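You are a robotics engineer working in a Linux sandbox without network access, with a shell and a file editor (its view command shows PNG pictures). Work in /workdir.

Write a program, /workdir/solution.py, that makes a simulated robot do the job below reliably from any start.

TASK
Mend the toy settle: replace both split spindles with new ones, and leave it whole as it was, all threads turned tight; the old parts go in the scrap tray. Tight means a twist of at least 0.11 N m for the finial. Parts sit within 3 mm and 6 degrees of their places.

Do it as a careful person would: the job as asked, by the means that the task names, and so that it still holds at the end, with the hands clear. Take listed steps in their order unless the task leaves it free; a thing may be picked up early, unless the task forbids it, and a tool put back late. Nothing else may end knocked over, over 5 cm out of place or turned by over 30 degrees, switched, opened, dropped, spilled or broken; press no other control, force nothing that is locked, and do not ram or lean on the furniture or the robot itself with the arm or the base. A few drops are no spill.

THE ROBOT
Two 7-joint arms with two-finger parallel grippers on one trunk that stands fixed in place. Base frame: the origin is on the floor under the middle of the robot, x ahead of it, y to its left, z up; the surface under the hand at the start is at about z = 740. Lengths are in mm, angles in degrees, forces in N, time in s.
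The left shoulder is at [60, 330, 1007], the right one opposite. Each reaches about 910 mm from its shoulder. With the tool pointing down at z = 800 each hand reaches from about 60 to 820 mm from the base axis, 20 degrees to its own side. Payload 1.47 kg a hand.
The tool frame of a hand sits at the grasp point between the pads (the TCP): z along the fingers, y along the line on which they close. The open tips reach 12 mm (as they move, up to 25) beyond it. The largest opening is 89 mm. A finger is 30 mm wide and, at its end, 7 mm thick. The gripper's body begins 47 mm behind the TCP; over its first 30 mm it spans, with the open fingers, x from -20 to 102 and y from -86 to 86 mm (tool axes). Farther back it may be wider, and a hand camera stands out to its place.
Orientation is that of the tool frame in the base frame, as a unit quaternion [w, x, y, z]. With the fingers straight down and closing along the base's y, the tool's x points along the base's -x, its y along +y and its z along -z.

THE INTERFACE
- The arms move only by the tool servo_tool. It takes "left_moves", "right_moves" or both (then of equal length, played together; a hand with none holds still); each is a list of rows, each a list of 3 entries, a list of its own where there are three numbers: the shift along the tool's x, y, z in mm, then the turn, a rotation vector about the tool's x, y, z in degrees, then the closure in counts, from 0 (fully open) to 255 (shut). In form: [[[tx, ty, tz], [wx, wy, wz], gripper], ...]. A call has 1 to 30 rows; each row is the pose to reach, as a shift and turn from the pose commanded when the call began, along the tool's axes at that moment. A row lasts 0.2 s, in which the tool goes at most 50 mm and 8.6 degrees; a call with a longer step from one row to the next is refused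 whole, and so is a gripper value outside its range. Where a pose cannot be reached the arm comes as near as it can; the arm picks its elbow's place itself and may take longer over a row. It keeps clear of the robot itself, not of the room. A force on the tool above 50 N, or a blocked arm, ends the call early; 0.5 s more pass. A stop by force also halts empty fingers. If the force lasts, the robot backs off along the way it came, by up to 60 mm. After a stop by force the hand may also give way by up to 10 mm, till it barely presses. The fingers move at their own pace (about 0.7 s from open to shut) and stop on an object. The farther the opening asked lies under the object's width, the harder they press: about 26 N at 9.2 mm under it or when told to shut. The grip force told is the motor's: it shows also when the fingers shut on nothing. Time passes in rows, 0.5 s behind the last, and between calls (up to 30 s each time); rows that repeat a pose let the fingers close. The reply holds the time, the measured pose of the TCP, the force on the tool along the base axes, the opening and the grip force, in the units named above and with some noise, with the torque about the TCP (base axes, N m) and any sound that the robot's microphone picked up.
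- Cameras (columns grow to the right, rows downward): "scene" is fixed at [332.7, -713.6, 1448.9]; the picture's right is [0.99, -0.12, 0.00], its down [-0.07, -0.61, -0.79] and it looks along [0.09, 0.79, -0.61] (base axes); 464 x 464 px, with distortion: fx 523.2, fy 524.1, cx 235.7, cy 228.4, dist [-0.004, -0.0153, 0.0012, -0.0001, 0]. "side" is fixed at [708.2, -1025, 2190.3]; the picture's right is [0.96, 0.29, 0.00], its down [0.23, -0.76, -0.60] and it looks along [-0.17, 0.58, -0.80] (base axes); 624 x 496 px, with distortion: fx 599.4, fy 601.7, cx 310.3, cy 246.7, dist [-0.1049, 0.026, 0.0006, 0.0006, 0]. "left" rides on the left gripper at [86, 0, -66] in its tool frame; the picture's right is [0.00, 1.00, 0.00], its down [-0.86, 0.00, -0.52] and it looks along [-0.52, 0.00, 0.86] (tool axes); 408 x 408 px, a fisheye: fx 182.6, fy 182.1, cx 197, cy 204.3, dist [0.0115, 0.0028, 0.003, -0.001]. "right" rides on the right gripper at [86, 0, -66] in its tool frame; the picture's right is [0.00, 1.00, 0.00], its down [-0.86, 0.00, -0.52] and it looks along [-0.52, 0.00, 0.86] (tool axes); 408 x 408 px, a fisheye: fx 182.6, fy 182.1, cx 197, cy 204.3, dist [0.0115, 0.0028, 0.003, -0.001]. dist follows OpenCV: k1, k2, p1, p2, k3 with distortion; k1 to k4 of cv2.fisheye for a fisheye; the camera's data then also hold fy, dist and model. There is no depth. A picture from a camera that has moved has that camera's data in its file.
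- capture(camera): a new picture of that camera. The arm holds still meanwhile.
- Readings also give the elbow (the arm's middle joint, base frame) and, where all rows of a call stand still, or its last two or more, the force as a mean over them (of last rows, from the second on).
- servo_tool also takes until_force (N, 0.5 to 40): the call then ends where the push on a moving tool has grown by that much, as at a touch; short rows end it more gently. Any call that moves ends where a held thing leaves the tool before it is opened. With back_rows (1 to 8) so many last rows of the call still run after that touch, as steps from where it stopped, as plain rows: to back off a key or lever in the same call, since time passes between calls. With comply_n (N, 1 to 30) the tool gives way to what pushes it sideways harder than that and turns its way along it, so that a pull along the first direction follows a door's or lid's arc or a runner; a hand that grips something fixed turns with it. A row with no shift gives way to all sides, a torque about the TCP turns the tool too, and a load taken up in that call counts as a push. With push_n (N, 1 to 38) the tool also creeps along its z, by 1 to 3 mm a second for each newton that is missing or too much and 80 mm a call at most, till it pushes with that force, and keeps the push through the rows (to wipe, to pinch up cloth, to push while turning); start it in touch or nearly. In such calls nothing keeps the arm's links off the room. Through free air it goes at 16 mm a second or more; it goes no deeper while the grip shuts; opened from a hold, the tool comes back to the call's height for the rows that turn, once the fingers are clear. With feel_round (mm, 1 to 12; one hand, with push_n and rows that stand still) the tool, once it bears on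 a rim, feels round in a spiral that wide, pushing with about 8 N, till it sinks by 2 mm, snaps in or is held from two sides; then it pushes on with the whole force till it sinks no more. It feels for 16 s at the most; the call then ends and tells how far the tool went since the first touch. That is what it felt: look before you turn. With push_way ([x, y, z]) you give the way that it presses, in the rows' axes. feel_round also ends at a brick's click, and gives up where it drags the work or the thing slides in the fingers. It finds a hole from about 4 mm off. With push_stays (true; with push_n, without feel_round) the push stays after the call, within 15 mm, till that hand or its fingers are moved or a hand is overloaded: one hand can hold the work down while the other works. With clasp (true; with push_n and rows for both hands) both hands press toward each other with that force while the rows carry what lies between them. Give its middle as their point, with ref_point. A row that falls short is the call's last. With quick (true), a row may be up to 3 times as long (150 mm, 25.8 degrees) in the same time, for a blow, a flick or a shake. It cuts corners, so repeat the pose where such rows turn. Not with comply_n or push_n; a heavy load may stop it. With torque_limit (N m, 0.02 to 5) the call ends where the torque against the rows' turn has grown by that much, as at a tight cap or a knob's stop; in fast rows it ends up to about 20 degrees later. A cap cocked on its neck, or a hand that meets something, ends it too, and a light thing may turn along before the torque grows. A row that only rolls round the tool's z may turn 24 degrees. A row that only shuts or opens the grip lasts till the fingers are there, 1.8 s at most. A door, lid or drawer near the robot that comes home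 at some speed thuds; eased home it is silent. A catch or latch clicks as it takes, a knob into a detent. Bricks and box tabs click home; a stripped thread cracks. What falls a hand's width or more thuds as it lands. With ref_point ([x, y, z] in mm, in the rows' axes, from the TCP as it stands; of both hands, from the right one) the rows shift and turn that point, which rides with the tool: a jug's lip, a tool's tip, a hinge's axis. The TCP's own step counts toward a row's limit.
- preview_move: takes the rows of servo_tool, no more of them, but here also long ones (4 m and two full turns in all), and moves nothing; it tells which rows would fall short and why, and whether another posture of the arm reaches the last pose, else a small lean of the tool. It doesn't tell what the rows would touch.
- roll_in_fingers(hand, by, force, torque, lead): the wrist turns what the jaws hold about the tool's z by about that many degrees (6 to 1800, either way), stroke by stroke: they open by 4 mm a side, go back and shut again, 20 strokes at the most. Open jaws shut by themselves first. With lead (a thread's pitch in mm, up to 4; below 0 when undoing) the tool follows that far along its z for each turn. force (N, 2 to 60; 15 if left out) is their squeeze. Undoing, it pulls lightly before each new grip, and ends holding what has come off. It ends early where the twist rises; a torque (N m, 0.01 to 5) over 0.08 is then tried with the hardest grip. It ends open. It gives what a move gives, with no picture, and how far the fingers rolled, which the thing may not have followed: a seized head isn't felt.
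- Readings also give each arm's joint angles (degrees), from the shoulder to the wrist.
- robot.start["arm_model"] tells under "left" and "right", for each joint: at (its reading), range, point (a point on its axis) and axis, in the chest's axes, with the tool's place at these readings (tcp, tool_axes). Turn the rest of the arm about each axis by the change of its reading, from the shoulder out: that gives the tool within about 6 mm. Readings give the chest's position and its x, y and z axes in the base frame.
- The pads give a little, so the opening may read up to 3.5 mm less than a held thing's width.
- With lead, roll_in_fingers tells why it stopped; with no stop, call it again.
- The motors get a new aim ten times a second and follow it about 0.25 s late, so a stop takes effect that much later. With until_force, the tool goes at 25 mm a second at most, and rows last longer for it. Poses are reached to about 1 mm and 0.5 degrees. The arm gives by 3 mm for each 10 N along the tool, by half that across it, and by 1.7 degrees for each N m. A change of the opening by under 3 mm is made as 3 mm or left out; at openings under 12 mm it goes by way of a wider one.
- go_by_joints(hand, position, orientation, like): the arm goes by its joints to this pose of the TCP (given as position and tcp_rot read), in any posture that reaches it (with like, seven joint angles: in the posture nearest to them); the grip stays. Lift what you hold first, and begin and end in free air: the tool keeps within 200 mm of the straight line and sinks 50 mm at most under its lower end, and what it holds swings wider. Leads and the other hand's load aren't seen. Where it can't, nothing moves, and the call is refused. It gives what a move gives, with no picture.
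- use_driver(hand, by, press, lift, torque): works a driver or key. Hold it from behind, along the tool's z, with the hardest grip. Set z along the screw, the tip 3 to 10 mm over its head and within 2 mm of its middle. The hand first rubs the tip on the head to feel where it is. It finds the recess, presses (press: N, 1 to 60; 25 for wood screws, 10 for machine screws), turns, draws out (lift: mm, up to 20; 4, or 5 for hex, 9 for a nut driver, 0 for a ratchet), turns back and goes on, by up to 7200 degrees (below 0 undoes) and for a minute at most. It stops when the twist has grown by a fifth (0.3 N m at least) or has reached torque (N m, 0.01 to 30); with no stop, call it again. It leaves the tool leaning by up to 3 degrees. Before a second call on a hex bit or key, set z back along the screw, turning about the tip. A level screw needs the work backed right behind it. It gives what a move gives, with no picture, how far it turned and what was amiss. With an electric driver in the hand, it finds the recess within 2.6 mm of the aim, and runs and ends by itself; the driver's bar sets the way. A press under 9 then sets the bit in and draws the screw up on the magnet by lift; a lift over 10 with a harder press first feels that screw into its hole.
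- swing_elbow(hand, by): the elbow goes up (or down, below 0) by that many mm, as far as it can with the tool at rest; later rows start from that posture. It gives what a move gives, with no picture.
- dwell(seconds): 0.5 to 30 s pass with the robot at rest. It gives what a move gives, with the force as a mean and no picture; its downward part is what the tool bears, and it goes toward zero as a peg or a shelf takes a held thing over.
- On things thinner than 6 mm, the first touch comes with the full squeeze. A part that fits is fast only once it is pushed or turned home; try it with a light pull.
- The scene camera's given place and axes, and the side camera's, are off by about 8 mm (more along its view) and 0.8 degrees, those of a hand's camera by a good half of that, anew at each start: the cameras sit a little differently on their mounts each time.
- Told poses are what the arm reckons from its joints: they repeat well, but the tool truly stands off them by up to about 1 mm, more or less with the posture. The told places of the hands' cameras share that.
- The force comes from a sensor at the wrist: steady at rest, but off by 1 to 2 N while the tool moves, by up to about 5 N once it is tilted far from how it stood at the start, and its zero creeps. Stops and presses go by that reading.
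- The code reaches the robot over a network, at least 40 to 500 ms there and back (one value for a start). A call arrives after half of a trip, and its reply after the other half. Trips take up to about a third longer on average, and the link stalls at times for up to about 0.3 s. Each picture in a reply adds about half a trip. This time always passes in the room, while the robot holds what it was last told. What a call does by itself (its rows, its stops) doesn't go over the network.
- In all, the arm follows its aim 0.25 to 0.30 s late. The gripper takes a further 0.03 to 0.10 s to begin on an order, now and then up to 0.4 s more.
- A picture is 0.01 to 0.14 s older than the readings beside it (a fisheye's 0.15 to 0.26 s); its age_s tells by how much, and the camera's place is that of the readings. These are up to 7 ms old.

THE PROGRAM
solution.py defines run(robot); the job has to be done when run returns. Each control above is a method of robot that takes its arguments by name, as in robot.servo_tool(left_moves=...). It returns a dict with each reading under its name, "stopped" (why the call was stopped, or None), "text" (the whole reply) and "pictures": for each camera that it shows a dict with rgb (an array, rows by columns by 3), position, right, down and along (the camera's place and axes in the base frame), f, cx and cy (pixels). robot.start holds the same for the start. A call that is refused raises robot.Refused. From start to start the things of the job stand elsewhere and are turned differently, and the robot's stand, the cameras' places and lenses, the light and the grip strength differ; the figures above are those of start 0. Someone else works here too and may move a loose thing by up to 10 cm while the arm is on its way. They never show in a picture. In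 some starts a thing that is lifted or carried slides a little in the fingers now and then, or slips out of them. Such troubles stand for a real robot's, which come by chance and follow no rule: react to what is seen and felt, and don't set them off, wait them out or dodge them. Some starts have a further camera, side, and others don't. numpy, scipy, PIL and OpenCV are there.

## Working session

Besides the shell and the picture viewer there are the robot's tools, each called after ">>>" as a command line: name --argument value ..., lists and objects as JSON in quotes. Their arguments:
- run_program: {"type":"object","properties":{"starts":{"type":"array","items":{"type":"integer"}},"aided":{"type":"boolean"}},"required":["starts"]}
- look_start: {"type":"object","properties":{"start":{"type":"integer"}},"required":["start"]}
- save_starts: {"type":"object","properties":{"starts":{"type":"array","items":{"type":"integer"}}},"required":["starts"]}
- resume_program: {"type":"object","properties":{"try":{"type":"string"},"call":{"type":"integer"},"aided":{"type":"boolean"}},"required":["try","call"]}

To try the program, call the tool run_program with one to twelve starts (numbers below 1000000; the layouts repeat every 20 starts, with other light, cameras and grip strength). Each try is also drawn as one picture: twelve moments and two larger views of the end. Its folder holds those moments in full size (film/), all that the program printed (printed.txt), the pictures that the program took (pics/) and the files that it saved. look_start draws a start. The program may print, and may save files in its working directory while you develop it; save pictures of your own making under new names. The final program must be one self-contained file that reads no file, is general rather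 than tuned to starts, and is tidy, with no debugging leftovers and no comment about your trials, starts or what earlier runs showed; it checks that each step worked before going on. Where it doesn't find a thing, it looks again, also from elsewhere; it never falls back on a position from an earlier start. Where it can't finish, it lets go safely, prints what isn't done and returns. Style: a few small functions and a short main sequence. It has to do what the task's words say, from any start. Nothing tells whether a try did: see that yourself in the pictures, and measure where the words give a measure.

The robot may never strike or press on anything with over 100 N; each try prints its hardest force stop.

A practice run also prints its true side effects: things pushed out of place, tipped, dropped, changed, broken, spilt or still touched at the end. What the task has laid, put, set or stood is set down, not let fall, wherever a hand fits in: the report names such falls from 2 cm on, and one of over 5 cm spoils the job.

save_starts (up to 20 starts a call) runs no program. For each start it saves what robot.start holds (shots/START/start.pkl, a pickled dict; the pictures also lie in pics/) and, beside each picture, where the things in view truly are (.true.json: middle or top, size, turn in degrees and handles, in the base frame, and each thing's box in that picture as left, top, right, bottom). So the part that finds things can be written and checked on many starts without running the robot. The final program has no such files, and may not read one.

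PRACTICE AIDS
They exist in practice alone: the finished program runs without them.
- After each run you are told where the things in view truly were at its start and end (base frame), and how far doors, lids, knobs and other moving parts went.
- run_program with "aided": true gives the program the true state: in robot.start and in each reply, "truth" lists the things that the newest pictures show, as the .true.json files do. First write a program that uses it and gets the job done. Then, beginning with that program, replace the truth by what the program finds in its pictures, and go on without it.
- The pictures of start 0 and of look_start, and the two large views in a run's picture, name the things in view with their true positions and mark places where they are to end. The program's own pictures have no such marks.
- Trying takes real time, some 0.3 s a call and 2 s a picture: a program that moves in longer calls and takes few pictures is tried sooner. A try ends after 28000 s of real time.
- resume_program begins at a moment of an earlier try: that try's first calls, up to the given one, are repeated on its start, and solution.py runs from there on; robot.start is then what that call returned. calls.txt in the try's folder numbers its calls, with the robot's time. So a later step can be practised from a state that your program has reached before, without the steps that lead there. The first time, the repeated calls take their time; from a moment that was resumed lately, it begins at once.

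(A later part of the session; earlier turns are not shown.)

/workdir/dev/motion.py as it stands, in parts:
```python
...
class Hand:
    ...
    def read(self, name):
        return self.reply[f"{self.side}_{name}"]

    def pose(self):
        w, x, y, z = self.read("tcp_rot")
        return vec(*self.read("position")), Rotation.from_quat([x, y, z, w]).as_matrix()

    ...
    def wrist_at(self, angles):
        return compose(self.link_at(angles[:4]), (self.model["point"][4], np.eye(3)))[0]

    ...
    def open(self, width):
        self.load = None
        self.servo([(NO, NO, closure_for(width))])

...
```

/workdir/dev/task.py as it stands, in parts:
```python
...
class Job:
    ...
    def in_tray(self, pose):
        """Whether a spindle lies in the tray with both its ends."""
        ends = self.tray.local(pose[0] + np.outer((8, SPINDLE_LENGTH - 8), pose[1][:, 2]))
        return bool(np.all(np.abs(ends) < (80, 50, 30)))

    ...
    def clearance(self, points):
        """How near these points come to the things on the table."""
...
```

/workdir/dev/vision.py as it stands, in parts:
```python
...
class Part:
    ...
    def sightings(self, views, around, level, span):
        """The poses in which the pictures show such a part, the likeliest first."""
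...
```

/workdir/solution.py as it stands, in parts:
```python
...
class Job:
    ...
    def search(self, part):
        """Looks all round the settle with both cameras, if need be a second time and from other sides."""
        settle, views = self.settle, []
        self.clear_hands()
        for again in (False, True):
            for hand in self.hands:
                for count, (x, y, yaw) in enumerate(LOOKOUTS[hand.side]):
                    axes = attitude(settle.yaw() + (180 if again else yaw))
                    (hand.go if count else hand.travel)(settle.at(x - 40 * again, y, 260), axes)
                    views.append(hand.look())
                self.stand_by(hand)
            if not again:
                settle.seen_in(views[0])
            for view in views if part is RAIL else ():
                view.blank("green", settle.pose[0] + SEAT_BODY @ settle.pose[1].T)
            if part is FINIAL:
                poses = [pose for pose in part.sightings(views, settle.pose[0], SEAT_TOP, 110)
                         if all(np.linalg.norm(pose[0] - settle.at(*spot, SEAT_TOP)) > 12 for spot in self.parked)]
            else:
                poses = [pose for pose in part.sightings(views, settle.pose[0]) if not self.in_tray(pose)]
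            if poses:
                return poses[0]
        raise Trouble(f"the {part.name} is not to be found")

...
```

```bash
cd /workdir/dev && head -c 29000 task.py
```

```text
# ---------------------------------------------------------------- finding things

FLAT = (30, 30, 0, 0, 0, 10)  # the slack of a thing that stands on the table
WIDE = (14, 10, 7, 5, 3, 2, 2)  # how far edges are sought, in pixels, after a rough guess


class Thing:
    """Something that stands on the table, followed from picture to picture."""

    def __init__(self, name, shape, height, size, least, place, yaw=0.0, span=300, part=None):
        self.name, self.shape, self.height, self.size, self.least = name, shape, height, size, least
        self.pose, self.span, self.part = (vec(place[0], place[1], TABLE), turn([0, 0, yaw])), span, part

    def at(self, x, y, z):
        return self.pose[0] + self.pose[1] @ (x, y, z)

    def local(self, points):
        return (points - self.pose[0]) @ self.pose[1]

    def yaw(self):
        return heading(self.pose[1])

    def seen_in(self, view):
        yaws = self.yaw() + np.arange(-80, 81, 10)
        patch = (self.shape[0].paint, *self.size, 0)
        guesses = [pose for _, pose in candidates([view], [patch], self.height, self.pose[0], self.span, yaws)]
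        slack = FLAT if view.hand.mount.any() else (30, 30, 10, 0, 0, 10)
        fits = [fit(self.shape, guess, [view], slack) for guess in [self.pose] + guesses]
        pose, share = max(fits, key=lambda result: result[1])
        if share >= self.least:
            self.pose, self.span = (vec(*pose[0][:2], TABLE), pose[1]), 160
        return share >= self.least

    def confirm(self, view, shape=None):
        """Makes sure from close by that the thing is still where it was seen."""
        pose, share = fit(shape or self.shape, self.pose, [view], FLAT)
        shift, spin = compose(inverse(self.pose), pose)
        if share < 0.8 * self.least or np.linalg.norm(shift) > 5 or abs(heading(spin)) > 2.5:
            raise Trouble(f"the {self.name} has moved", self.part)
        return pose


def find(hand, thing):
    """Looks for a thing from where the hand is, then from other places."""
    place = hand.aim[0]
    for shift in (None, (0, 0, 50), (-60, 70, 100), (-60, -70, 100), (50, 0, 100)):
        if shift:
            hand.travel((*(place + shift)[:2], max(place[2], CARRY) + shift[2]))
        view = hand.look()
        if thing.seen_in(view):
            return view
    raise Trouble(f"the {thing.name} is not to be found", thing.part)


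def hover(hand, thing, spot, yaw, pitch=0.0):
    """Brings the hand over a spot of a thing, turned by yaw against it, and follows the thing if it has been moved."""
    for _ in range(4):
        place = thing.at(*spot)
        hand.travel(place, attitude(thing.yaw() + yaw, pitch))
        view = find(hand, thing)
        if np.linalg.norm(thing.at(*spot) - place) < 12:
            if np.linalg.norm(hand.aim[0] - place) > 12:
                hand.travel(thing.at(*spot))
            return view
    raise Trouble(f"the {thing.name} does not stay in one place")


def calibrate(hand, settle):
    """Finds how the hand's camera sits on its mount, from four views all round the settle."""
    hand.mount, views = np.zeros(6), []
    place = settle.at(BACK - 20, 20 * hand.sign, 280)
    for quarter in range(4):
        (hand.go if quarter else hand.travel)(place, attitude(hand.bearing(place) + hand.sign * (45 + 90 * quarter)))
        views.append(hand.look())
    for _ in range(2):
        settle.pose, _ = fit(SETTLE, settle.pose, views, FLAT, WIDE, calibrate=True)
    singles = [fit(SETTLE, settle.pose, [view], FLAT) for view in views]
    if not all(share > 0.35 and np.linalg.norm(pose[0] - settle.pose[0]) < 1.2 for pose, share in singles):
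        hand.mount = np.zeros(6)
        find(hand, settle)
        raise Trouble(f"the {hand.side} camera's pictures of the settle do not agree")


def spindles(view, settle):
    """What stands in each hole of the back: "split" (brown), "sound" (cream) or None (the green seat shows)."""
    patch = list(itertools.product((-2, 0, 2), range(104, 112)))
    points = np.array([[settle.at(BACK - 3, y + aside, z) for aside, z in patch] for y in HOLES])
    colour = view.sample(view.rgb, points)
    tints = np.log(np.median(colour[..., 0] / (colour[..., 1] + 1e-3), axis=1))
    return {y: "split" if red > 0.13 else "sound" if red > -0.2 else None for y, red in zip(HOLES, tints)}


# ---------------------------------------------------------------- handling

STROKE = 282.0  # one turn of the wrist
PITCH, THREAD = 1.0, 1900.0  # the finial's thread: its lead, and the least turn that runs it down
TIGHT = 0.15  # the twist to reach, with a margin over the 0.11 that is asked
HOLD = 29.0  # the TCP's height over the foot of a finial in the fingers


def grip(hand, part, pose, thinner=3, thicker=3):
    """Shuts on a part that is at this pose."""
    if not -thinner < hand.shut() - part.width < thicker:
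        hand.open(hand.read("gripper_width") + 14)
        raise Trouble(f"the fingers did not close on the {part.name}")
    hand.hold(part, pose)


def set_down(hand, place, axes=None):
    """Lowers what the hand holds till it bears on something, with the TCP near this place, and lets go."""
    hand.travel(place + 25 * UP, axes)
    if not hand.touch(-45 * UP):
        raise Trouble("nothing was felt to set the part on")
    hand.open(hand.load.opening)


def draw_out(hand, place, axes, drag):
    """Presses the shut fingertips on a part at this pose, and draws it along the table."""
    hand.travel(vec(*place[:2], TABLE + 260) + drag, axes)
    hand.ease(place + drag + 7 * UP)
    hand.ease(place + 7 * UP)
    if hand.touch(-15 * UP, step=1):
        hand.servo(hand.rows_to(hand.aim[0] + drag, axes, 3), push_n=4, push_way=(-UP @ axes).tolist())
    hand.shift(20 * UP + drag / 2)


def screw(hand, angle, **options):
    """Shuts on a finial and turns it, following its thread; positive is clockwise."""
    angles = np.linspace(0, angle, int(np.ceil(abs(angle) / 23.5)) + 1)
    stopped = hand.servo([((0, 0, PITCH * a / 360), (0, 0, a), SHUT) for a in angles], **options)
    if abs(hand.read("gripper_width") - 25) > 3:
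        raise Trouble("the finial is not in the fingers")
    return stopped


def swing(hand, angle):
    """Opens and rolls to a new hold; returns the upward force that the free hand reads."""
    angles = np.linspace(0, angle, int(np.ceil(abs(angle) / 23.5)) + 1)
    hand.load = None
    hand.servo([(NO, (0, 0, a), closure_for(38)) for a in angles])
    return hand.read("ft_force")[2]


def on_thread(hand, free):
    """Lifts the finial in the fingers clear, weighing it on the way; if the settle hangs on it, it is set back."""
    start = hand.aim[0]
    for lift in (3.5, 8, 14, 28):
        hand.go(start + lift * UP, step=5)
        if hand.rest() < free - 2:
            hand.touch(start - hand.aim[0], force=8, step=5)
            return True
    return False


def feel_in(hand, place, aside, depth):
    """Touches down beside a hole or stud to learn its level, then at it and in rings round it till the part sinks."""
    hand.ease(place + aside + 15 * UP)
    if not hand.touch(-25 * UP, step=1):
        raise Trouble("nothing was felt under the part")
    top = hand.height()
    rings = [(0, 0)] + [(1.8, a) for a in range(0, 360, 60)] + [(3.4, a) for a in range(0, 360, 30)]
    for radius, angle in rings:
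        hand.go((*hand.aim[0][:2], top + 5))
        hand.go(vec(*place[:2], top + 5) + turn([0, 0, angle]) @ (radius, 0, 0))
        hand.touch(-(9 + 1.5 * depth) * UP, step=1)
        if hand.height() > top - depth:
            hand.press(7)
        if hand.height() < top - depth:
            return
        top = max(top, hand.height())
    raise Trouble("the part does not go into its place")


def tighten(hand, free):
    """Turns the finial in the fingers on in small steps till the wrist feels enough twist."""
    twists = [0.0]
    for _ in range(15):
        hand.servo([(NO, (0, 0, 4))] * 2)
        twists.append(hand.read("ft_torque")[2] - free)
        if min(twists[-2:]) >= TIGHT:
            return
    if np.mean(twists[-4:]) < TIGHT - 0.025:
        raise Trouble("the finial does not get tight")


# ---------------------------------------------------------------- the job
# Places are given in the settle's own frame: x toward its back, y along it, z up from the table.

RAIL_WAY = (-145, -100, 22), (-140, -50, 50), (0, 0, 215), (BACK, 0, 215)  # from the table to over the studs
FREE_SPOT = (-150, 92)  # where a part is laid to take it anew
FINIAL_SPOTS = {-POST: (-33, -92), POST: (-33, 92)}  # where the finials wait on the seat
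TOO_FAR_BACK = -27  # beyond this the rail is in the way of a hand that comes straight down to the seat
LOOKOUTS = {"left": ((-60, 0, 90), (-130, 100, 270), (70, 190, 270), (60, 60, 270), (90, -40, 270)),
            "right": ((-110, -150, 90), (0, -150, 90), (90, -60, 90), (70, -250, 90))}


class Job:
    def __init__(self, robot):
        self.robot = robot
        self.hands = self.left, self.right = Hand(robot, "left"), Hand(robot, "right")
        self.settle = Thing("settle", SETTLE, SEAT_TOP, (110, 250), 0.25, (450, 0), span=350)
        self.tray = self.block = self.rail = None
        self.split, self.parked, self.pulled = [], set(), set()
        self.failed = []  # tool poses from which a stray part could not be got

    def survey(self):
        find(self.left, self.settle)
        self.stand_by(self.left)
        self.attempt(calibrate, self.right, self.settle)
        self.stand_by(self.right)
        self.tray = Thing("scrap tray", TRAY, 30, (160, 100), 0.62, self.right.aim[0] + (120, 100, 0))
        find(self.right, self.tray)
        self.attempt(calibrate, self.left, self.settle)
        self.split = self.attempt(self.split_spindles)

    def take_apart(self):
        self.attempt(self.loosen_finials)
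        for y in (-POST, POST):
            self.attempt(self.take_off_finial, y)
        self.attempt(self.take_off_rail)

    def scrap_spindles(self):
        for y, lane in zip(self.split, (-16, 16)):
            self.attempt(self.scrap_spindle, y, lane)
        self.attempt(self.stand_by, self.right)

    def fit_spindles(self):
        for y, along in zip(self.split, (25, -25)):
            self.attempt(self.fit_spindle, y, along)

    def put_together(self):
        self.attempt(self.put_on_rail)
        for y in (-POST, POST):
            self.attempt(self.put_on_finial, y)

    def finish(self):
        self.attempt(self.tighten_finials)
        self.attempt(self.check_spindles)
        self.attempt(self.stand_by, self.left)

    # ------------------------------------------------------------ getting out of trouble

    def attempt(self, step, *arguments):
        """Does a step; where it goes wrong, draws back, fetches what has gone astray and takes the step up again."""
        failure = astray = None
        for _ in range(12):
            try:
                if failure:
                    self.draw_back()
                if astray:
                    self.retrieve(astray)
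                    astray = None
                return step(*arguments)
            except (Trouble, self.robot.Refused) as why:
                print(f"Setback: {why}.")
                failure, astray = why, astray or getattr(why, "astray", None)
        raise failure

    def draw_back(self):
        for hand in self.hands:
            if hand.closure == SHUT and not hand.load:
                hand.open(hand.read("gripper_width") + 14)
        for hand in self.hands:
            hand.rise()

    def clear_hands(self):
        """Takes both hands out of the way; whatever they hold is set on the free table in front of the settle."""
        for hand in sorted(self.hands, key=lambda hand: bool(hand.load)):
            if hand.load:
                axes = attitude(self.settle.yaw() + 180 - 90 * hand.sign)
                aside = axes @ (hand.held[0] + hand.held[1] @ hand.load.middle) * (1, 1, 0)
                hand.travel(self.settle.at(*FREE_SPOT, 130) - aside, axes)
                hand.touch(-125 * UP, step=5)
                hand.open(hand.load.opening)
                hand.shift(130 * UP)
            hand.open(60)
            self.stand_by(hand)

    def let_go(self):
        try:
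            self.draw_back()
            self.clear_hands()
        except (Trouble, self.robot.Refused) as why:
            print(f"The hands may not be clear: {why}.")

    def stand_by(self, hand):
        place = self.settle.pose[0] + ((56, 260, 320) if hand is self.left else (0, -400, 320))
        hand.travel(place, attitude(30 if hand is self.left else -180))

    def yaw_from(self, hand, x, y, turned):
        """The yaw against the settle at which the wrist, over this spot, stands so far into its range."""
        return hand.bearing(self.settle.at(x, y, 0)) + turned - self.settle.yaw()

    # ------------------------------------------------------------ looking

    def inspect(self):
        view = hover(self.left, self.settle, (-15, 10, 280), self.yaw_from(self.left, -15, 10, 30))
        return spindles(view, self.settle)

    def split_spindles(self):
        split = [y for y, kind in self.inspect().items() if kind == "split"]
        if len(split) != 2:
            raise Trouble(f"{len(split)} split spindles were seen instead of two")
        return split

    def check_spindles(self):
        self.stand_by(self.right)
        if set(self.inspect().values()) != {"sound"}:
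            raise Trouble("not all spindles are seen to be sound")

    # ------------------------------------------------------------ finials

    def take_both_finials(self, lead):
        """A finial in each hand, so that either hand keeps the settle from turning along with the other.

        Returns the twist that each wrist reads while it is free.
        """
        settle, free = self.settle, []
        for hand in self.hands:
            hand.open(40)
            hover(hand, settle, (BACK, POST * hand.sign, 265), lead - 90 * hand.sign)
            hand.ease(settle.at(BACK, POST * hand.sign, FINIAL_FOOT + HOLD))
            settle.confirm(hand.look())
            free.append(hand.read("ft_torque")[2])
        for hand in self.hands:
            screw(hand, 0)
        return free

    def loosen_finials(self):
        self.take_both_finials(-20)
        for hand in self.hands:
            hand.servo([(NO, (0, 0, -angle)) for angle in range(5, 41, 5)])
        self.draw_back()
        self.stand_by(self.right)

    def tighten_finials(self):
        for hand, free in zip(self.hands, self.take_both_finials(25)):
            tighten(hand, free)
        self.draw_back()

    def take_off_finial(self, y):
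        hand, settle, spot = self.left, self.settle, FINIAL_SPOTS[y]
        if not hand.load:
            hand.open(40)
            hover(hand, settle, (BACK, y, 265), self.yaw_from(hand, BACK, y, 39))
            hand.ease(settle.at(BACK, y, FINIAL_FOOT + HOLD))
            settle.confirm(hand.look())
            free = hand.rest()
            for count in range(12):
                screw(hand, -STROKE)
                if count >= 6 and not on_thread(hand, free):
                    break
                free = swing(hand, STROKE)
            else:
                raise Trouble("the finial does not come off")
            hand.hold(FINIAL, (hand.aim[0] - HOLD * UP, np.eye(3)))
        hover(hand, settle, (*spot, 260), max(0, self.yaw_from(hand, *spot, 20)))
        set_down(hand, settle.at(*spot, SEAT_TOP + HOLD))
        hand.shift(40 * UP)
        self.standing_finial(spot)
        self.parked.add(spot)

    def standing_finial(self, spot):
        """Where a finial stands on the seat, seen from just above it."""
        guess = self.settle.at(*spot, SEAT_TOP), np.eye(3)
        pose, share = fit(KNOB, guess, [self.left.look()], (8, 8, 0, 0, 0, 0), WIDE)
        if share < 0.5:
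            raise Trouble("the finial does not stand in its place", FINIAL)
        return pose

    def take_finial(self, spot):
        hand, settle = self.left, self.settle
        hand.open(FINIAL.opening)
        hover(hand, settle, (*spot, 265), max(0, self.yaw_from(hand, *spot, 20)))
        hand.ease(settle.at(*spot, 160))
        self.parked.discard(spot)
        pose = self.standing_finial(spot)
        if settle.local(pose[0])[0] > TOO_FAR_BACK + 2:
            raise Trouble("the finial stands too near the back", FINIAL)
        hand.ease(pose[0] + HOLD * UP)
        grip(hand, FINIAL, pose)
        hand.shift(20 * UP)

    def put_on_finial(self, y):
        hand, settle = self.left, self.settle
        if not hand.load:
            self.take_finial(FINIAL_SPOTS[y])
        hover(hand, settle, (BACK, y, 262), self.yaw_from(hand, BACK, y, 39 + STROKE))
        free = hand.rest()
        feel_in(hand, settle.at(BACK, y, STUD_TOP + HOLD), 4.5 * hand.aim[1][:, 1], 2.2)
        turned = 0.0
        for count in range(12):
            before = hand.yaw()
            stopped = screw(hand, STROKE, torque_limit=0.08)
            stroke = before - hand.yaw()
            turned += stroke
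            if stopped and turned > THREAD:
                hand.open(40)
                return hand.go((*hand.aim[0][:2], 1010))
            if count == 0 and not on_thread(hand, free):
                raise Trouble("the finial does not take the thread")
            swing(hand, -stroke)
        raise Trouble("the finial does not run down its thread")

    # ------------------------------------------------------------ the rail

    def take_off_rail(self):
        hand, settle = self.left, self.settle
        if settle.shape is SETTLE:
            hand.open(45)
            hover(hand, settle, (BACK, 0, 270), 90)
            hand.ease(settle.at(BACK, 0, RAIL_FOOT + 34), attitude(settle.yaw() + 90))
            settle.pose = settle.confirm(hand.look())
            grip(hand, RAIL, (settle.at(BACK, 0, RAIL_FOOT), settle.pose[1]))
            settle.shape = SEAT
            hand.ease(hand.aim[0] + 45 * UP)
        if hand.load:
            for spot in RAIL_WAY[-2:0:-1]:
                hand.go(*hand.holding(settle.at(*spot), settle.pose[1]))
            self.park_rail(hand)
        self.stand_by(hand)

    def park_rail(self, hand):
        settle = self.settle
        self.lay_down(hand)
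        self.rail = Thing("rail", LOOSE_RAIL, 33, (24, 250), 0.6, settle.at(*RAIL_WAY[0]), settle.yaw(), 160, RAIL)
        hand.shift(110 * UP)
        find(hand, self.rail)

    def take_rail(self):
        hand, settle, rail = self.left, self.settle, self.rail
        hand.open(45)
        settle.seen_in(hover(hand, rail, (0, 0, 265), 90))
        if np.any(np.abs(settle.local(rail.pose[0]) - RAIL_WAY[0]) > (12, 40, 30)):
            raise Trouble("the rail has been moved", RAIL)
        hand.go(rail.at(0, 0, 120), attitude(rail.yaw() + 90))
        rail.pose = rail.confirm(hand.look())
        hand.ease(rail.at(0, 0, 34))
        rail.pose = rail.confirm(hand.look())
        grip(hand, RAIL, rail.pose)
        hand.shift(22 * UP)

    def see_held_rail(self, view):
        pose, _ = fit(LOOSE_RAIL, compose(view.tool, self.left.held), [view], (2, 5, 6, 5, 1, 1), WIDE)
        self.left.held = compose(inverse(view.tool), pose)

    def onto_studs(self, dx, dy):
        """Lowers the held rail till the studs are just inside it; False if one end of it comes to rest instead."""
        hand, settle = self.left, self.settle
        hand.go(*hand.holding(settle.at(*RAIL_WAY[3]), settle.pose[1]))
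        view = hand.look()
        settle.pose = settle.confirm(view, SEAT_FRONT)
        self.see_held_rail(view)
        hand.ease(*hand.holding(settle.at(BACK + dx, dy, STUD_TOP + 6), settle.pose[1]))
        free = vec(*hand.read("ft_torque"))
        return not hand.touch(-10 * UP, step=1) and abs((hand.read("ft_torque") - free) @ settle.pose[1][:, 0]) < 0.1

    def put_on_rail(self):
        hand, settle = self.left, self.settle
        if hand.load:
            self.see_held_rail(hover(hand, settle, (-130, 0, 250), 90))
        else:
            self.take_rail()
            hand.go(*hand.holding(settle.at(*RAIL_WAY[1]), settle.pose[1]))
            self.see_held_rail(hand.look())
        hand.go(*hand.holding(settle.at(*RAIL_WAY[2]), settle.pose[1]))
        free = hand.rest()
        if not any(self.onto_studs(*aside) for aside in ((0, 0), (1.2, 0), (-1.2, 0), (0, 1.2), (0, -1.2))):
            raise Trouble("the rail does not go over the studs")
        seated = hand.holding(settle.at(BACK, 0, RAIL_FOOT), settle.pose[1])[0][2]
        hand.touch((seated - 5 - hand.aim[0][2]) * UP, force=4)
        if hand.height() < seated + 10:
            hand.press(6)
        if hand.height() > seated + 3:
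            hand.shift(25 * UP, step=5)
            if hand.rest() < free - 2:
                hand.shift(-25 * UP, step=5)
                hand.open(45)
            raise Trouble("the rail does not go down")
        hand.open(45)
        hand.go((*hand.aim[0][:2], 1010))
        settle.shape, self.rail = SETTLE, None

    # ------------------------------------------------------------ spindles

    def pull_spindle(self, y):
        hand, settle = self.right, self.settle
        hand.open(OLD_SPINDLE.opening)
        hover(hand, settle, (-30, y, 260), 180, -20)
        axes = attitude(settle.yaw() + 180, -62)
        hand.travel(settle.at(BACK, y, 147) - 60 * axes[:, 2], axes)
        settle.confirm(hand.look())
        hand.ease(settle.at(BACK, y, 132) - 12 * axes[:, 2])
        grip(hand, OLD_SPINDLE, (settle.at(BACK, y, SEAT_TOP - TENON), settle.pose[1]))
        self.pulled.add(y)
        hand.ease(hand.aim[0] + 22 * UP)
        hand.go(settle.at(-12, y, 205), attitude(settle.yaw() + 180, -45))
        hand.go(settle.at(-20, -190, 170), attitude(settle.yaw() + 180, -10))

    def scrap_spindle(self, y, lane):
        hand, tray = self.right, self.tray
        if y not in self.pulled:
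            self.pull_spindle(y)
        if hand.load:
            hover(hand, tray, (-30, 0, 190), 180, 10)
            hand.go(tray.at(0, lane, 130))
            tray.pose = tray.confirm(hand.look())
            set_down(hand, tray.at(0, lane, 36))
        for spot in ((-30, lane, 270), (-30, 45, 200), (-30, -45, 200)):
            view = hover(hand, tray, spot, 180)
            if sum(map(self.in_tray, OLD_SPINDLE.sightings([view], tray.pose[0], 5.5, 70))) >= len(self.pulled):
                return
        raise Trouble("the split spindle does not lie in the tray", OLD_SPINDLE)

    def in_tray(self, pose):
        """Whether a spindle lies in the tray with both its ends."""
        ends = self.tray.local(pose[0] + np.outer((8, SPINDLE_LENGTH - 8), pose[1][:, 2]))
        return bool(np.all(np.abs(ends) < (80, 50, 30)))

    def take_new_spindle(self, along):
        hand, settle = self.left, self.settle
        hand.open(36)
        if self.block is None:
            self.block = Thing("spindle block", BLOCK, 26, (56, 110), 0.42, settle.at(60, 240, 0), settle.yaw())
            hand.travel(self.block.at(0, 0, 300), attitude(settle.yaw() + 285))
            settle.seen_in(find(hand, self.block))
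        block = self.block
        for height in (270, 165):
            hover(hand, block, (0, along, height), 285)
        hand.ease(block.at(0, along, 100))
        block.confirm(hand.look())
        grip(hand, NEW_SPINDLE, (block.at(0, along, 11), block.pose[1]))
        hand.ease(hand.aim[0] + 22 * UP)
        hand.go((*hand.aim[0][:2], TABLE + 225))

    def fit_spindle(self, y, along):
        hand, settle = self.left, self.settle
        if not hand.load:
            self.take_new_spindle(along)
        hover(hand, settle, (120, 165, 225), 285)
        axes = hand.aim[1]
        hand.go(settle.at(120, y, 205), within=20)
        hand.ease(settle.at(BACK, y, 197), axes)
        settle.pose = settle.confirm(hand.look())
        feel_in(hand, settle.at(BACK, y, 177), settle.pose[1] @ (-8, 0, 0), 10)
        hand.press(7)
        hand.open(28)
        hand.go((*hand.aim[0][:2], 1005), step=20)
        if self.inspect()[y] != "sound":
            raise Trouble("the new spindle does not stand in its hole", NEW_SPINDLE)

    # ------------------------------------------------------------ parts that have gone astray

    def retrieve(self, part):
        """Gets a stray part back to where its step can go on: the rail to its spot, any other into its hand."""
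        if part is FINIAL:
            return self.take_finial(self.bring_forward(self.search(part)))
        if part is RAIL:
            self.rail = None
        for _ in range(6):
            pose = self.search(part)
            hand, tool, opening, drag, square = self.best_way(part, pose)
            hand.open(opening)
            self.failed.append(tool)
            if drag.any():
                draw_out(hand, *tool, drag)
                continue
            self.pick_up(hand, *tool, part, pose)
            self.failed.clear()
            if square and part is OLD_SPINDLE:
                return
            tipped = np.digitize(-pose[1][2, 2], (-0.7, 0.7))  # quarter turns from upright
            if square and tipped:
                hand, tipped = self.pass_over(), tipped - 1
            if not tipped:
                break
            self.lay_down(hand)
        else:
            raise Trouble(f"the {part.name} cannot be taken squarely")
        if part is NEW_SPINDLE:
            hand.travel(self.settle.at(-100, 190, 225), attitude(self.settle.yaw() + 285))
        if part is RAIL:
            self.park_rail(hand)
            self.stand_by(hand)

    def bring_forward(self, pose):
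        """Returns a finial's spot on the seat; if the rail hinders a grip from above, it is first moved aslant."""
        hand, settle = self.left, self.settle
        x, y, _ = settle.local(pose[0])
        if x > TOO_FAR_BACK:
            x, axes = FINIAL_SPOTS[POST][0], attitude(settle.yaw(), 35)
            place = pose[0] + 21 * UP + axes @ (5, 0, -16)
            hand.open(38)
            hand.travel(place - 60 * axes[:, 2], axes)
            hand.ease(place)
            grip(hand, FINIAL, pose)
            hand.ease(hand.aim[0] + 6 * UP)
            hand.ease(*hand.holding(settle.at(x, y, SEAT_TOP + 6), pose[1]))
            hand.touch(-15 * UP, step=1)
            hand.open(38)
            hand.shift(60 * UP)
        return x, y

    def search(self, part):
        """Looks all round the settle with both cameras, if need be a second time and from other sides."""
        settle, views = self.settle, []
        self.clear_hands()
        for again in (False, True):
            for hand in self.hands:
                for count, (x, y, yaw) in enumerate(LOOKOUTS[hand.side]):
                    axes = attitude(settle.yaw() + (180 if again else yaw))
                    (hand.go if count else hand.travel)(settle.at(x - 40 * again, y, 260), axes)
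                    views.append(hand.look())
                self.stand_by(hand)
            if not again:
                settle.seen_in(views[0])
            for view in views if part is RAIL else ():
                view.blank("green", settle.pose[0] + SEAT_BODY @ settle.pose[1].T)
            if part is FINIAL:
                poses = [pose for pose in part.sightings(views, settle.pose[0], SEAT_TOP, 110)
                         if all(np.linalg.norm(pose[0] - settle.at(*spot, SEAT_TOP)) > 12 for spot in self.parked)]
            else:
                poses = [pose for pose in part.sightings(views, settle.pose[0], 0, 440 if again else 340)
                         if not self.in_tray(pose)]
            if poses:
                return poses[0]
        raise Trouble(f"the {part.name} is not to be found")

    def clearance(self, points):
        """How near these points come to the things on the table."""
        settle = self.settle
        blocks = [(settle, (0, 0, 78), (55, 125, 10)), (settle, NO, (44, 120, 68)),
                  (settle, (BACK, 0, 0), (8, 116, STUD_TOP)), (self.tray, NO, (80, 50, 30)),
                  (self.rail, NO, (12, 125, 40)), (self.block, NO, (28, 55, 26)), (self.block, NO, (8, 33, 120))]
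        blocks += [(settle, (*spot, SEAT_TOP), (13, 13, 32)) for spot in self.parked]
        return min(np.max(np.abs(thing.local(points) - middle) - half, axis=-1).min()
                   for thing, middle, half in blocks if thing)

    def outreach(self, points):
        """How far a hand's body reaches out low behind or beside the settle, where other things may stand."""
        x, y, z = self.settle.local(points[2 * TIPS:]).T
        return max(np.max(x - z) - 150, np.max(-y - z) - 230, 0)

    def in_reach(self, hand, place, axes):
        """Whether the arm can come straight down to this pose, with its forearm clear."""
        low = hand.posture(place, axes)
        return (low is not None and self.clearance(hand.wrist_at(low)) > 70
                and hand.posture(vec(*place[:2], CARRY + 20), axes) is not None)

    def failures_near(self
```

```bash
cd /workdir/dev && tail -c +29001 task.py
```

```text
, place, axes):
        return sum(np.linalg.norm(place - other) < 25 and np.linalg.norm(turn_of(axes.T @ other_axes)) < 15
                   for other, other_axes in self.failed)

    def best_way(self, part, pose):
        """The least awkward way to get at a lying part that is clear and in reach.

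        Returns the hand, the tool's pose, the opening, the drag, and whether it is the right hand with a square grip.
        """
        ways = []
        for awkward, (place, axes), opening, drag in part.ways(pose):
            room = place + gripper_points(opening) @ axes.T
            gap = min(room[TIPS:, 2].min() - TABLE, self.clearance(room),
                      *(self.clearance(room + drag + lift * UP) for lift in (0, 20, 40, 60)))
            if gap > 1:
                cost = awkward + 10 / gap + self.outreach(room) / 15 + 4 * self.failures_near(place, axes)
                ways.append((cost + 3, self.left, (place, axes), opening, drag, False))
                if self.settle.local(place)[1] < FREE_SPOT[1] + 35:
                    ways.append((cost, self.right, (place, axes), opening, drag, not awkward))
        for _, hand, (place, axes), *rest in sorted(ways, key=first):
            wound_up = abs(wrap(lean_and_yaw(axes)[1] - hand.bearing(place))) < (60 if part is RAIL else 15)
            if not wound_up and self.in_reach(hand, place, axes):
                return hand, (place, axes), *rest
        raise Trouble(f"no hand can get at the {part.name}")

    def pick_up(self, hand, place, axes, part, pose):
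        hand.travel((*place[:2], TABLE + 260), axes)
        hand.ease(place + 25 * UP)
        if hand.touch(-25 * UP, step=1):
            hand.shift(2 * UP)
        grip(hand, part, pose, 8, 20)
        hand.ease(hand.aim[0] + 20 * UP)
        if part is not RAIL or self.settle.local(place)[0] > -55:
            hand.rise(TABLE + 260)

    def lay_down(self, hand):
        """Lays the held part on the table in front of the settle, lengthwise with it."""
        settle, lying = self.settle, hand.load.lying(compose(hand.pose(), hand.held))
        tool = compose(inverse(lying), hand.pose())
        spot = RAIL_WAY[0][:2] if hand.load is RAIL else FREE_SPOT
        leans_across = hand.load is not RAIL and tool[1][1, 2] * hand.sign > 0.1
        hand.shift(settle.pose[1] @ (spot[0] - settle.local(lying[0])[0], 0, 0))
        set_down(hand, *compose((settle.at(*spot, 17), turn([0, 0, settle.yaw() + 180 * leans_across])), tool))

    def pass_over(self):
        """The right hand tips its part by a quarter turn, and the left takes it from above; returns the left."""
        giver, taker, part = self.right, self.left, self.right.load
        place, yaw = self.settle.at(-150, -40, 220), self.settle.yaw() + 110
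        roll = -90 if part is RAIL else 0
        flip = part is RAIL and giver.held[1][1, 2] > 0
        giver.travel(place)
        giver.go(place, attitude(yaw - roll))
        giver.go(place, attitude(yaw, 90) @ turn([0, 0, roll]))
        if flip:
            giver.roll(180)
        try:
            self.take_over(attitude(yaw + 90 if flip else yaw - 90))
        except Trouble:
            taker.shift(80 * UP)
            self.stand_by(taker)
            if flip:
                giver.roll(-180)
            giver.go(place, attitude(yaw - roll))
            raise
        giver.open(part.opening)
        giver.shift(-70 * giver.aim[1][:, 2])
        self.stand_by(giver)
        return taker

    def take_over(self, axes):
        """The left hand comes down wide open over what the right holds, and shuts on it."""
        hand, part, pose = self.left, self.right.load, compose(self.right.pose(), self.right.held)
        place = pose[0] + pose[1] @ part.middle + (30 * axes[:, 0] + 14 * UP if part is RAIL else 34.5 * UP)
        hand.open(66)
        hand.travel(place + 80 * UP, axes)
        hand.ease(place)
        grip(hand, part, pose, 3, 20)


def run(robot):
    job = Job(robot)
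    steps = [("finding the split spindles", job.survey),
             ("taking the settle apart", job.take_apart),
             ("putting the split spindles in the tray", job.scrap_spindles),
             ("fitting the new spindles", job.fit_spindles),
             ("putting the rail and the finials back", job.put_together),
             ("tightening the finials", job.finish)]
    for count, (_, step) in enumerate(steps):
        try:
            step()
        except (Trouble, robot.Refused) as why:
            print(f"Stopped: {why}. Not done: {', '.join(map(first, steps[count:]))}.")
            return job.let_go()
    print("The settle is mended.")
```

```bash
cd /workdir/dev && python3 - <<'E'
s=open('task.py').read()
s=s.replace("self.clearance(hand.wrist_at(low)) > 70","self.clearance(hand.wrist_at(low)) > 65")
a="""                poses = [pose for pose in part.sightings(views, settle.pose[0], 0, 440 if again else 340)
                         if not self.in_tray(pose)]
"""
b="""                poses = [pose for pose in part.sightings(views, settle.pose[0]) if not self.in_tray(pose)]
"""
assert a in s
s=s.replace(a,b)
open('task.py','w').write(s)
E
cat motion.py vision.py task.py > ../solution.py && cp ../solution.py final_b.py && cp task.py task_v9.py && cp motion.py motion_v9.py
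awk 'length>120' ../solution.py; python3 -c "import ast;ast.parse(open('/workdir/solution.py').read());print('ok')"; python3 -m pyflakes ../solution.py 2>&1 | head; grep -n "def sightings" -A3 vision.py; grep -n "middle" vision.py; cat fb.py | head -60
```

```text
ok
python3.13: No module named pyflakes
329:    def sightings(self, views, around, level, span):
330-        """The poses in which the pictures show such a part, the likeliest first."""
331-        found, yaws = [], np.arange(-90, 90, 6)
332-        for score, (place, axes) in candidates(views, self.patches, level + self.height, around, span, yaws, 8):
319:    rests are the ways in which it may lie, lengthwise along y: (height of its middle, turn); patches are what shows
325:        self.width, self.middle = size[0], size[2] / 2 * UP
326:        self.rests = [(level * UP - turn(rotvec) @ self.middle, turn(rotvec)) for level, rotvec in rests]
350:        """A frame at the part's middle, with y along it and z upward."""
353:        return pose[0] + pose[1] @ self.middle, np.c_[across, along, np.cross(across, along)]
import pickle,sys,glob,time
from multiprocessing import Pool
def build(files):
    ns={}
    for f in files: exec(open(f).read(),ns)
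    return ns
NEW=build(['motion.py','vision.py','task.py']); OLD=build(['motion_v8.py','vision.py','task_v8.py'])
import numpy as np
class R: start=pickle.load(open('../shots/0/start.pkl','rb')); Refused=RuntimeError
def case(a):
    seat,partn,x,y,yaw=a; out=[]
    for N in (OLD,NEW):
        job=N['Job'](R); s=job.settle; s.pose=(N['vec'](*seat,740),np.eye(3))
        job.tray=N['Thing']("t",N['TRAY'],30,(160,100),0.6,s.at(120,-270,0),0)
        job.block=N['Thing']("b",N['BLOCK'],26,(56,110),0.4,s.at(110,225,0),0)
        if partn!='RAIL': job.rail=N['Thing']("r",N['LOOSE_RAIL'],33,(24,250),0.6,s.at(-145,-100,0),0)
        job.parked=set(N['FINIAL_SPOTS'].values()); part=N[partn]
        pose=N['compose']((s.at(x,y,0),N['turn']([0,0,yaw])),part.rests[0])
        try:
            h,(p,A),op,drag,sq=job.best_way(part,pose)
            nj=NEW['Job'](R); hh=nj.left if h.side=='left' else nj.right
            w=hh.wrist_at(hh.posture(p,A)); nj.__dict__.update({k:getattr(job,k) for k in('settle','tray','block','rail','parked')})
            out.append('%s%s l%d w%d'%(h.side[0],'D' if drag.any() else 'S' if sq else '',np.linalg.norm(N['lean_and_yaw'](A)[0]),nj.clearance(w)))
        except N['Trouble']: out.append('NONE')
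    return a,out
if __name__=='__main__':
    C=[(seat,'NEW_SPINDLE',x,y,yaw) for seat in((410,40),(410,140),(510,40),(460,140)) for x in (95,122) for y in(-90,0,60,120) for yaw in(2,25)]
    C+=[(seat,'RAIL',x,y,0) for seat in((410,40),(410,140),(510,40)) for x,y in((-80,-26),(-118,-50),(-145,-100))]
    t=time.time(); res=Pool(6).map(case,C)
    for a,(o,n) in res:
        if o!=n or n=='NONE': print(a,o,'->',n)
    print(len(res),'cases; least wrist gap',min(int(n.split('w')[1]) for _,(o,n) in res if n!='NONE'),int(time.time()-t),'s')
```

```bash
cd /workdir/dev && diff vision_v7.py vision.py; sed -i 's/def sightings(self, views, around, level, span):/def sightings(self, views, around, level=0, span=340):/' vision.py; echo ---; diff vision_v7.py vision.py; grep -n "sightings" task.py
cat motion.py vision.py task.py > ../solution.py && cp ../solution.py final_b.py && cp vision.py vision_v9.py
awk 'length>120' ../solution.py; python3 - <<'E'
import ast,builtins
src=open('/workdir/solution.py').read()
t=ast.parse(src)
defined=set(dir(builtins))
for n in ast.walk(t):
    if isinstance(n,(ast.FunctionDef,ast.ClassDef)): defined.add(n.name)
    elif isinstance(n,ast.Name) and isinstance(n.ctx,ast.Store): defined.add(n.id)
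    elif isinstance(n,ast.arg): defined.add(n.arg)
    elif isinstance(n,(ast.Import,ast.ImportFrom)):
        for a in n.names: defined.add(a.asname or a.name)
    elif isinstance(n,ast.ExceptHandler) and n.name: defined.add(n.name)
used={n.id for n in ast.walk(t) if isinstance(n,ast.Name) and isinstance(n.ctx,ast.Load)}
print('undefined',used-defined)
attrs={n.attr for n in ast.walk(t) if isinstance(n,ast.Attribute)}
print('unused defs',[n.name for n in ast.walk(t) if isinstance(n,(ast.FunctionDef,ast.ClassDef)) and n.name not in used|attrs])
print('unused consts',[x.id for n in t.body if isinstance(n,ast.Assign) for tt in n.targets for x in ast.walk(tt) if isinstance(x,ast.Name) and x.id not in used])
E
OMP_NUM_THREADS=1 timeout 200 python3 fb.py
```

```text
329c329
<     def sightings(self, views, around, level=0.0, span=340):
---
>     def sightings(self, views, around, level, span):
---
329c329
<     def sightings(self, views, around, level=0.0, span=340):
---
>     def sightings(self, views, around, level=0, span=340):
513:            if sum(map(self.in_tray, OLD_SPINDLE.sightings([view], tray.pose[0], 5.5, 70))) >= len(self.pulled):
622:                poses = [pose for pose in part.sightings(views, settle.pose[0], SEAT_TOP, 110)
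625:                poses = [pose for pose in part.sightings(views, settle.pose[0]) if not self.in_tray(pose)]
undefined set()
unused defs []
unused consts []
((410, 40), 'NEW_SPINDLE', 95, 60, 25) r l39 w64 -> r l23 w80
((410, 40), 'NEW_SPINDLE', 95, 120, 25) r l39 w62 -> r l41 w100
((410, 40), 'NEW_SPINDLE', 122, 120, 2) r l11 w57 -> l l0 w69
((410, 140), 'NEW_SPINDLE', 95, 60, 25) r l39 w62 -> l l16 w86
((410, 140), 'NEW_SPINDLE', 95, 120, 25) r l39 w62 -> l l16 w86
((410, 140), 'NEW_SPINDLE', 122, 0, 2) r l11 w58 -> r l0 w69
((410, 140), 'NEW_SPINDLE', 122, 0, 25) r l11 w64 -> r l39 w65
((410, 140), 'NEW_SPINDLE', 122, 60, 2) r l39 w22 -> l l0 w69
((510, 40), 'NEW_SPINDLE', 95, 0, 2) NONE -> NONE
((510, 40), 'NEW_SPINDLE', 95, 60, 2) NONE -> NONE
((510, 40), 'NEW_SPINDLE', 95, 120, 2) NONE -> NONE
((510, 40), 'NEW_SPINDLE', 122, 0, 2) r l19 w52 -> l l0 w69
((510, 40), 'NEW_SPINDLE', 122, 0, 25) l l11 w55 -> l l16 w69
((510, 40), 'NEW_SPINDLE', 122, 60, 2) r l39 w24 -> l l0 w69
((460, 140), 'NEW_SPINDLE', 95, 60, 25) r l39 w61 -> l l16 w86
((460, 140), 'NEW_SPINDLE', 122, 0, 2) r l39 w25 -> l l0 w69
((460, 140), 'NEW_SPINDLE', 122, 60, 2) r l39 w17 -> l l0 w69
73 cases; least wrist gap 65 96 s
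```

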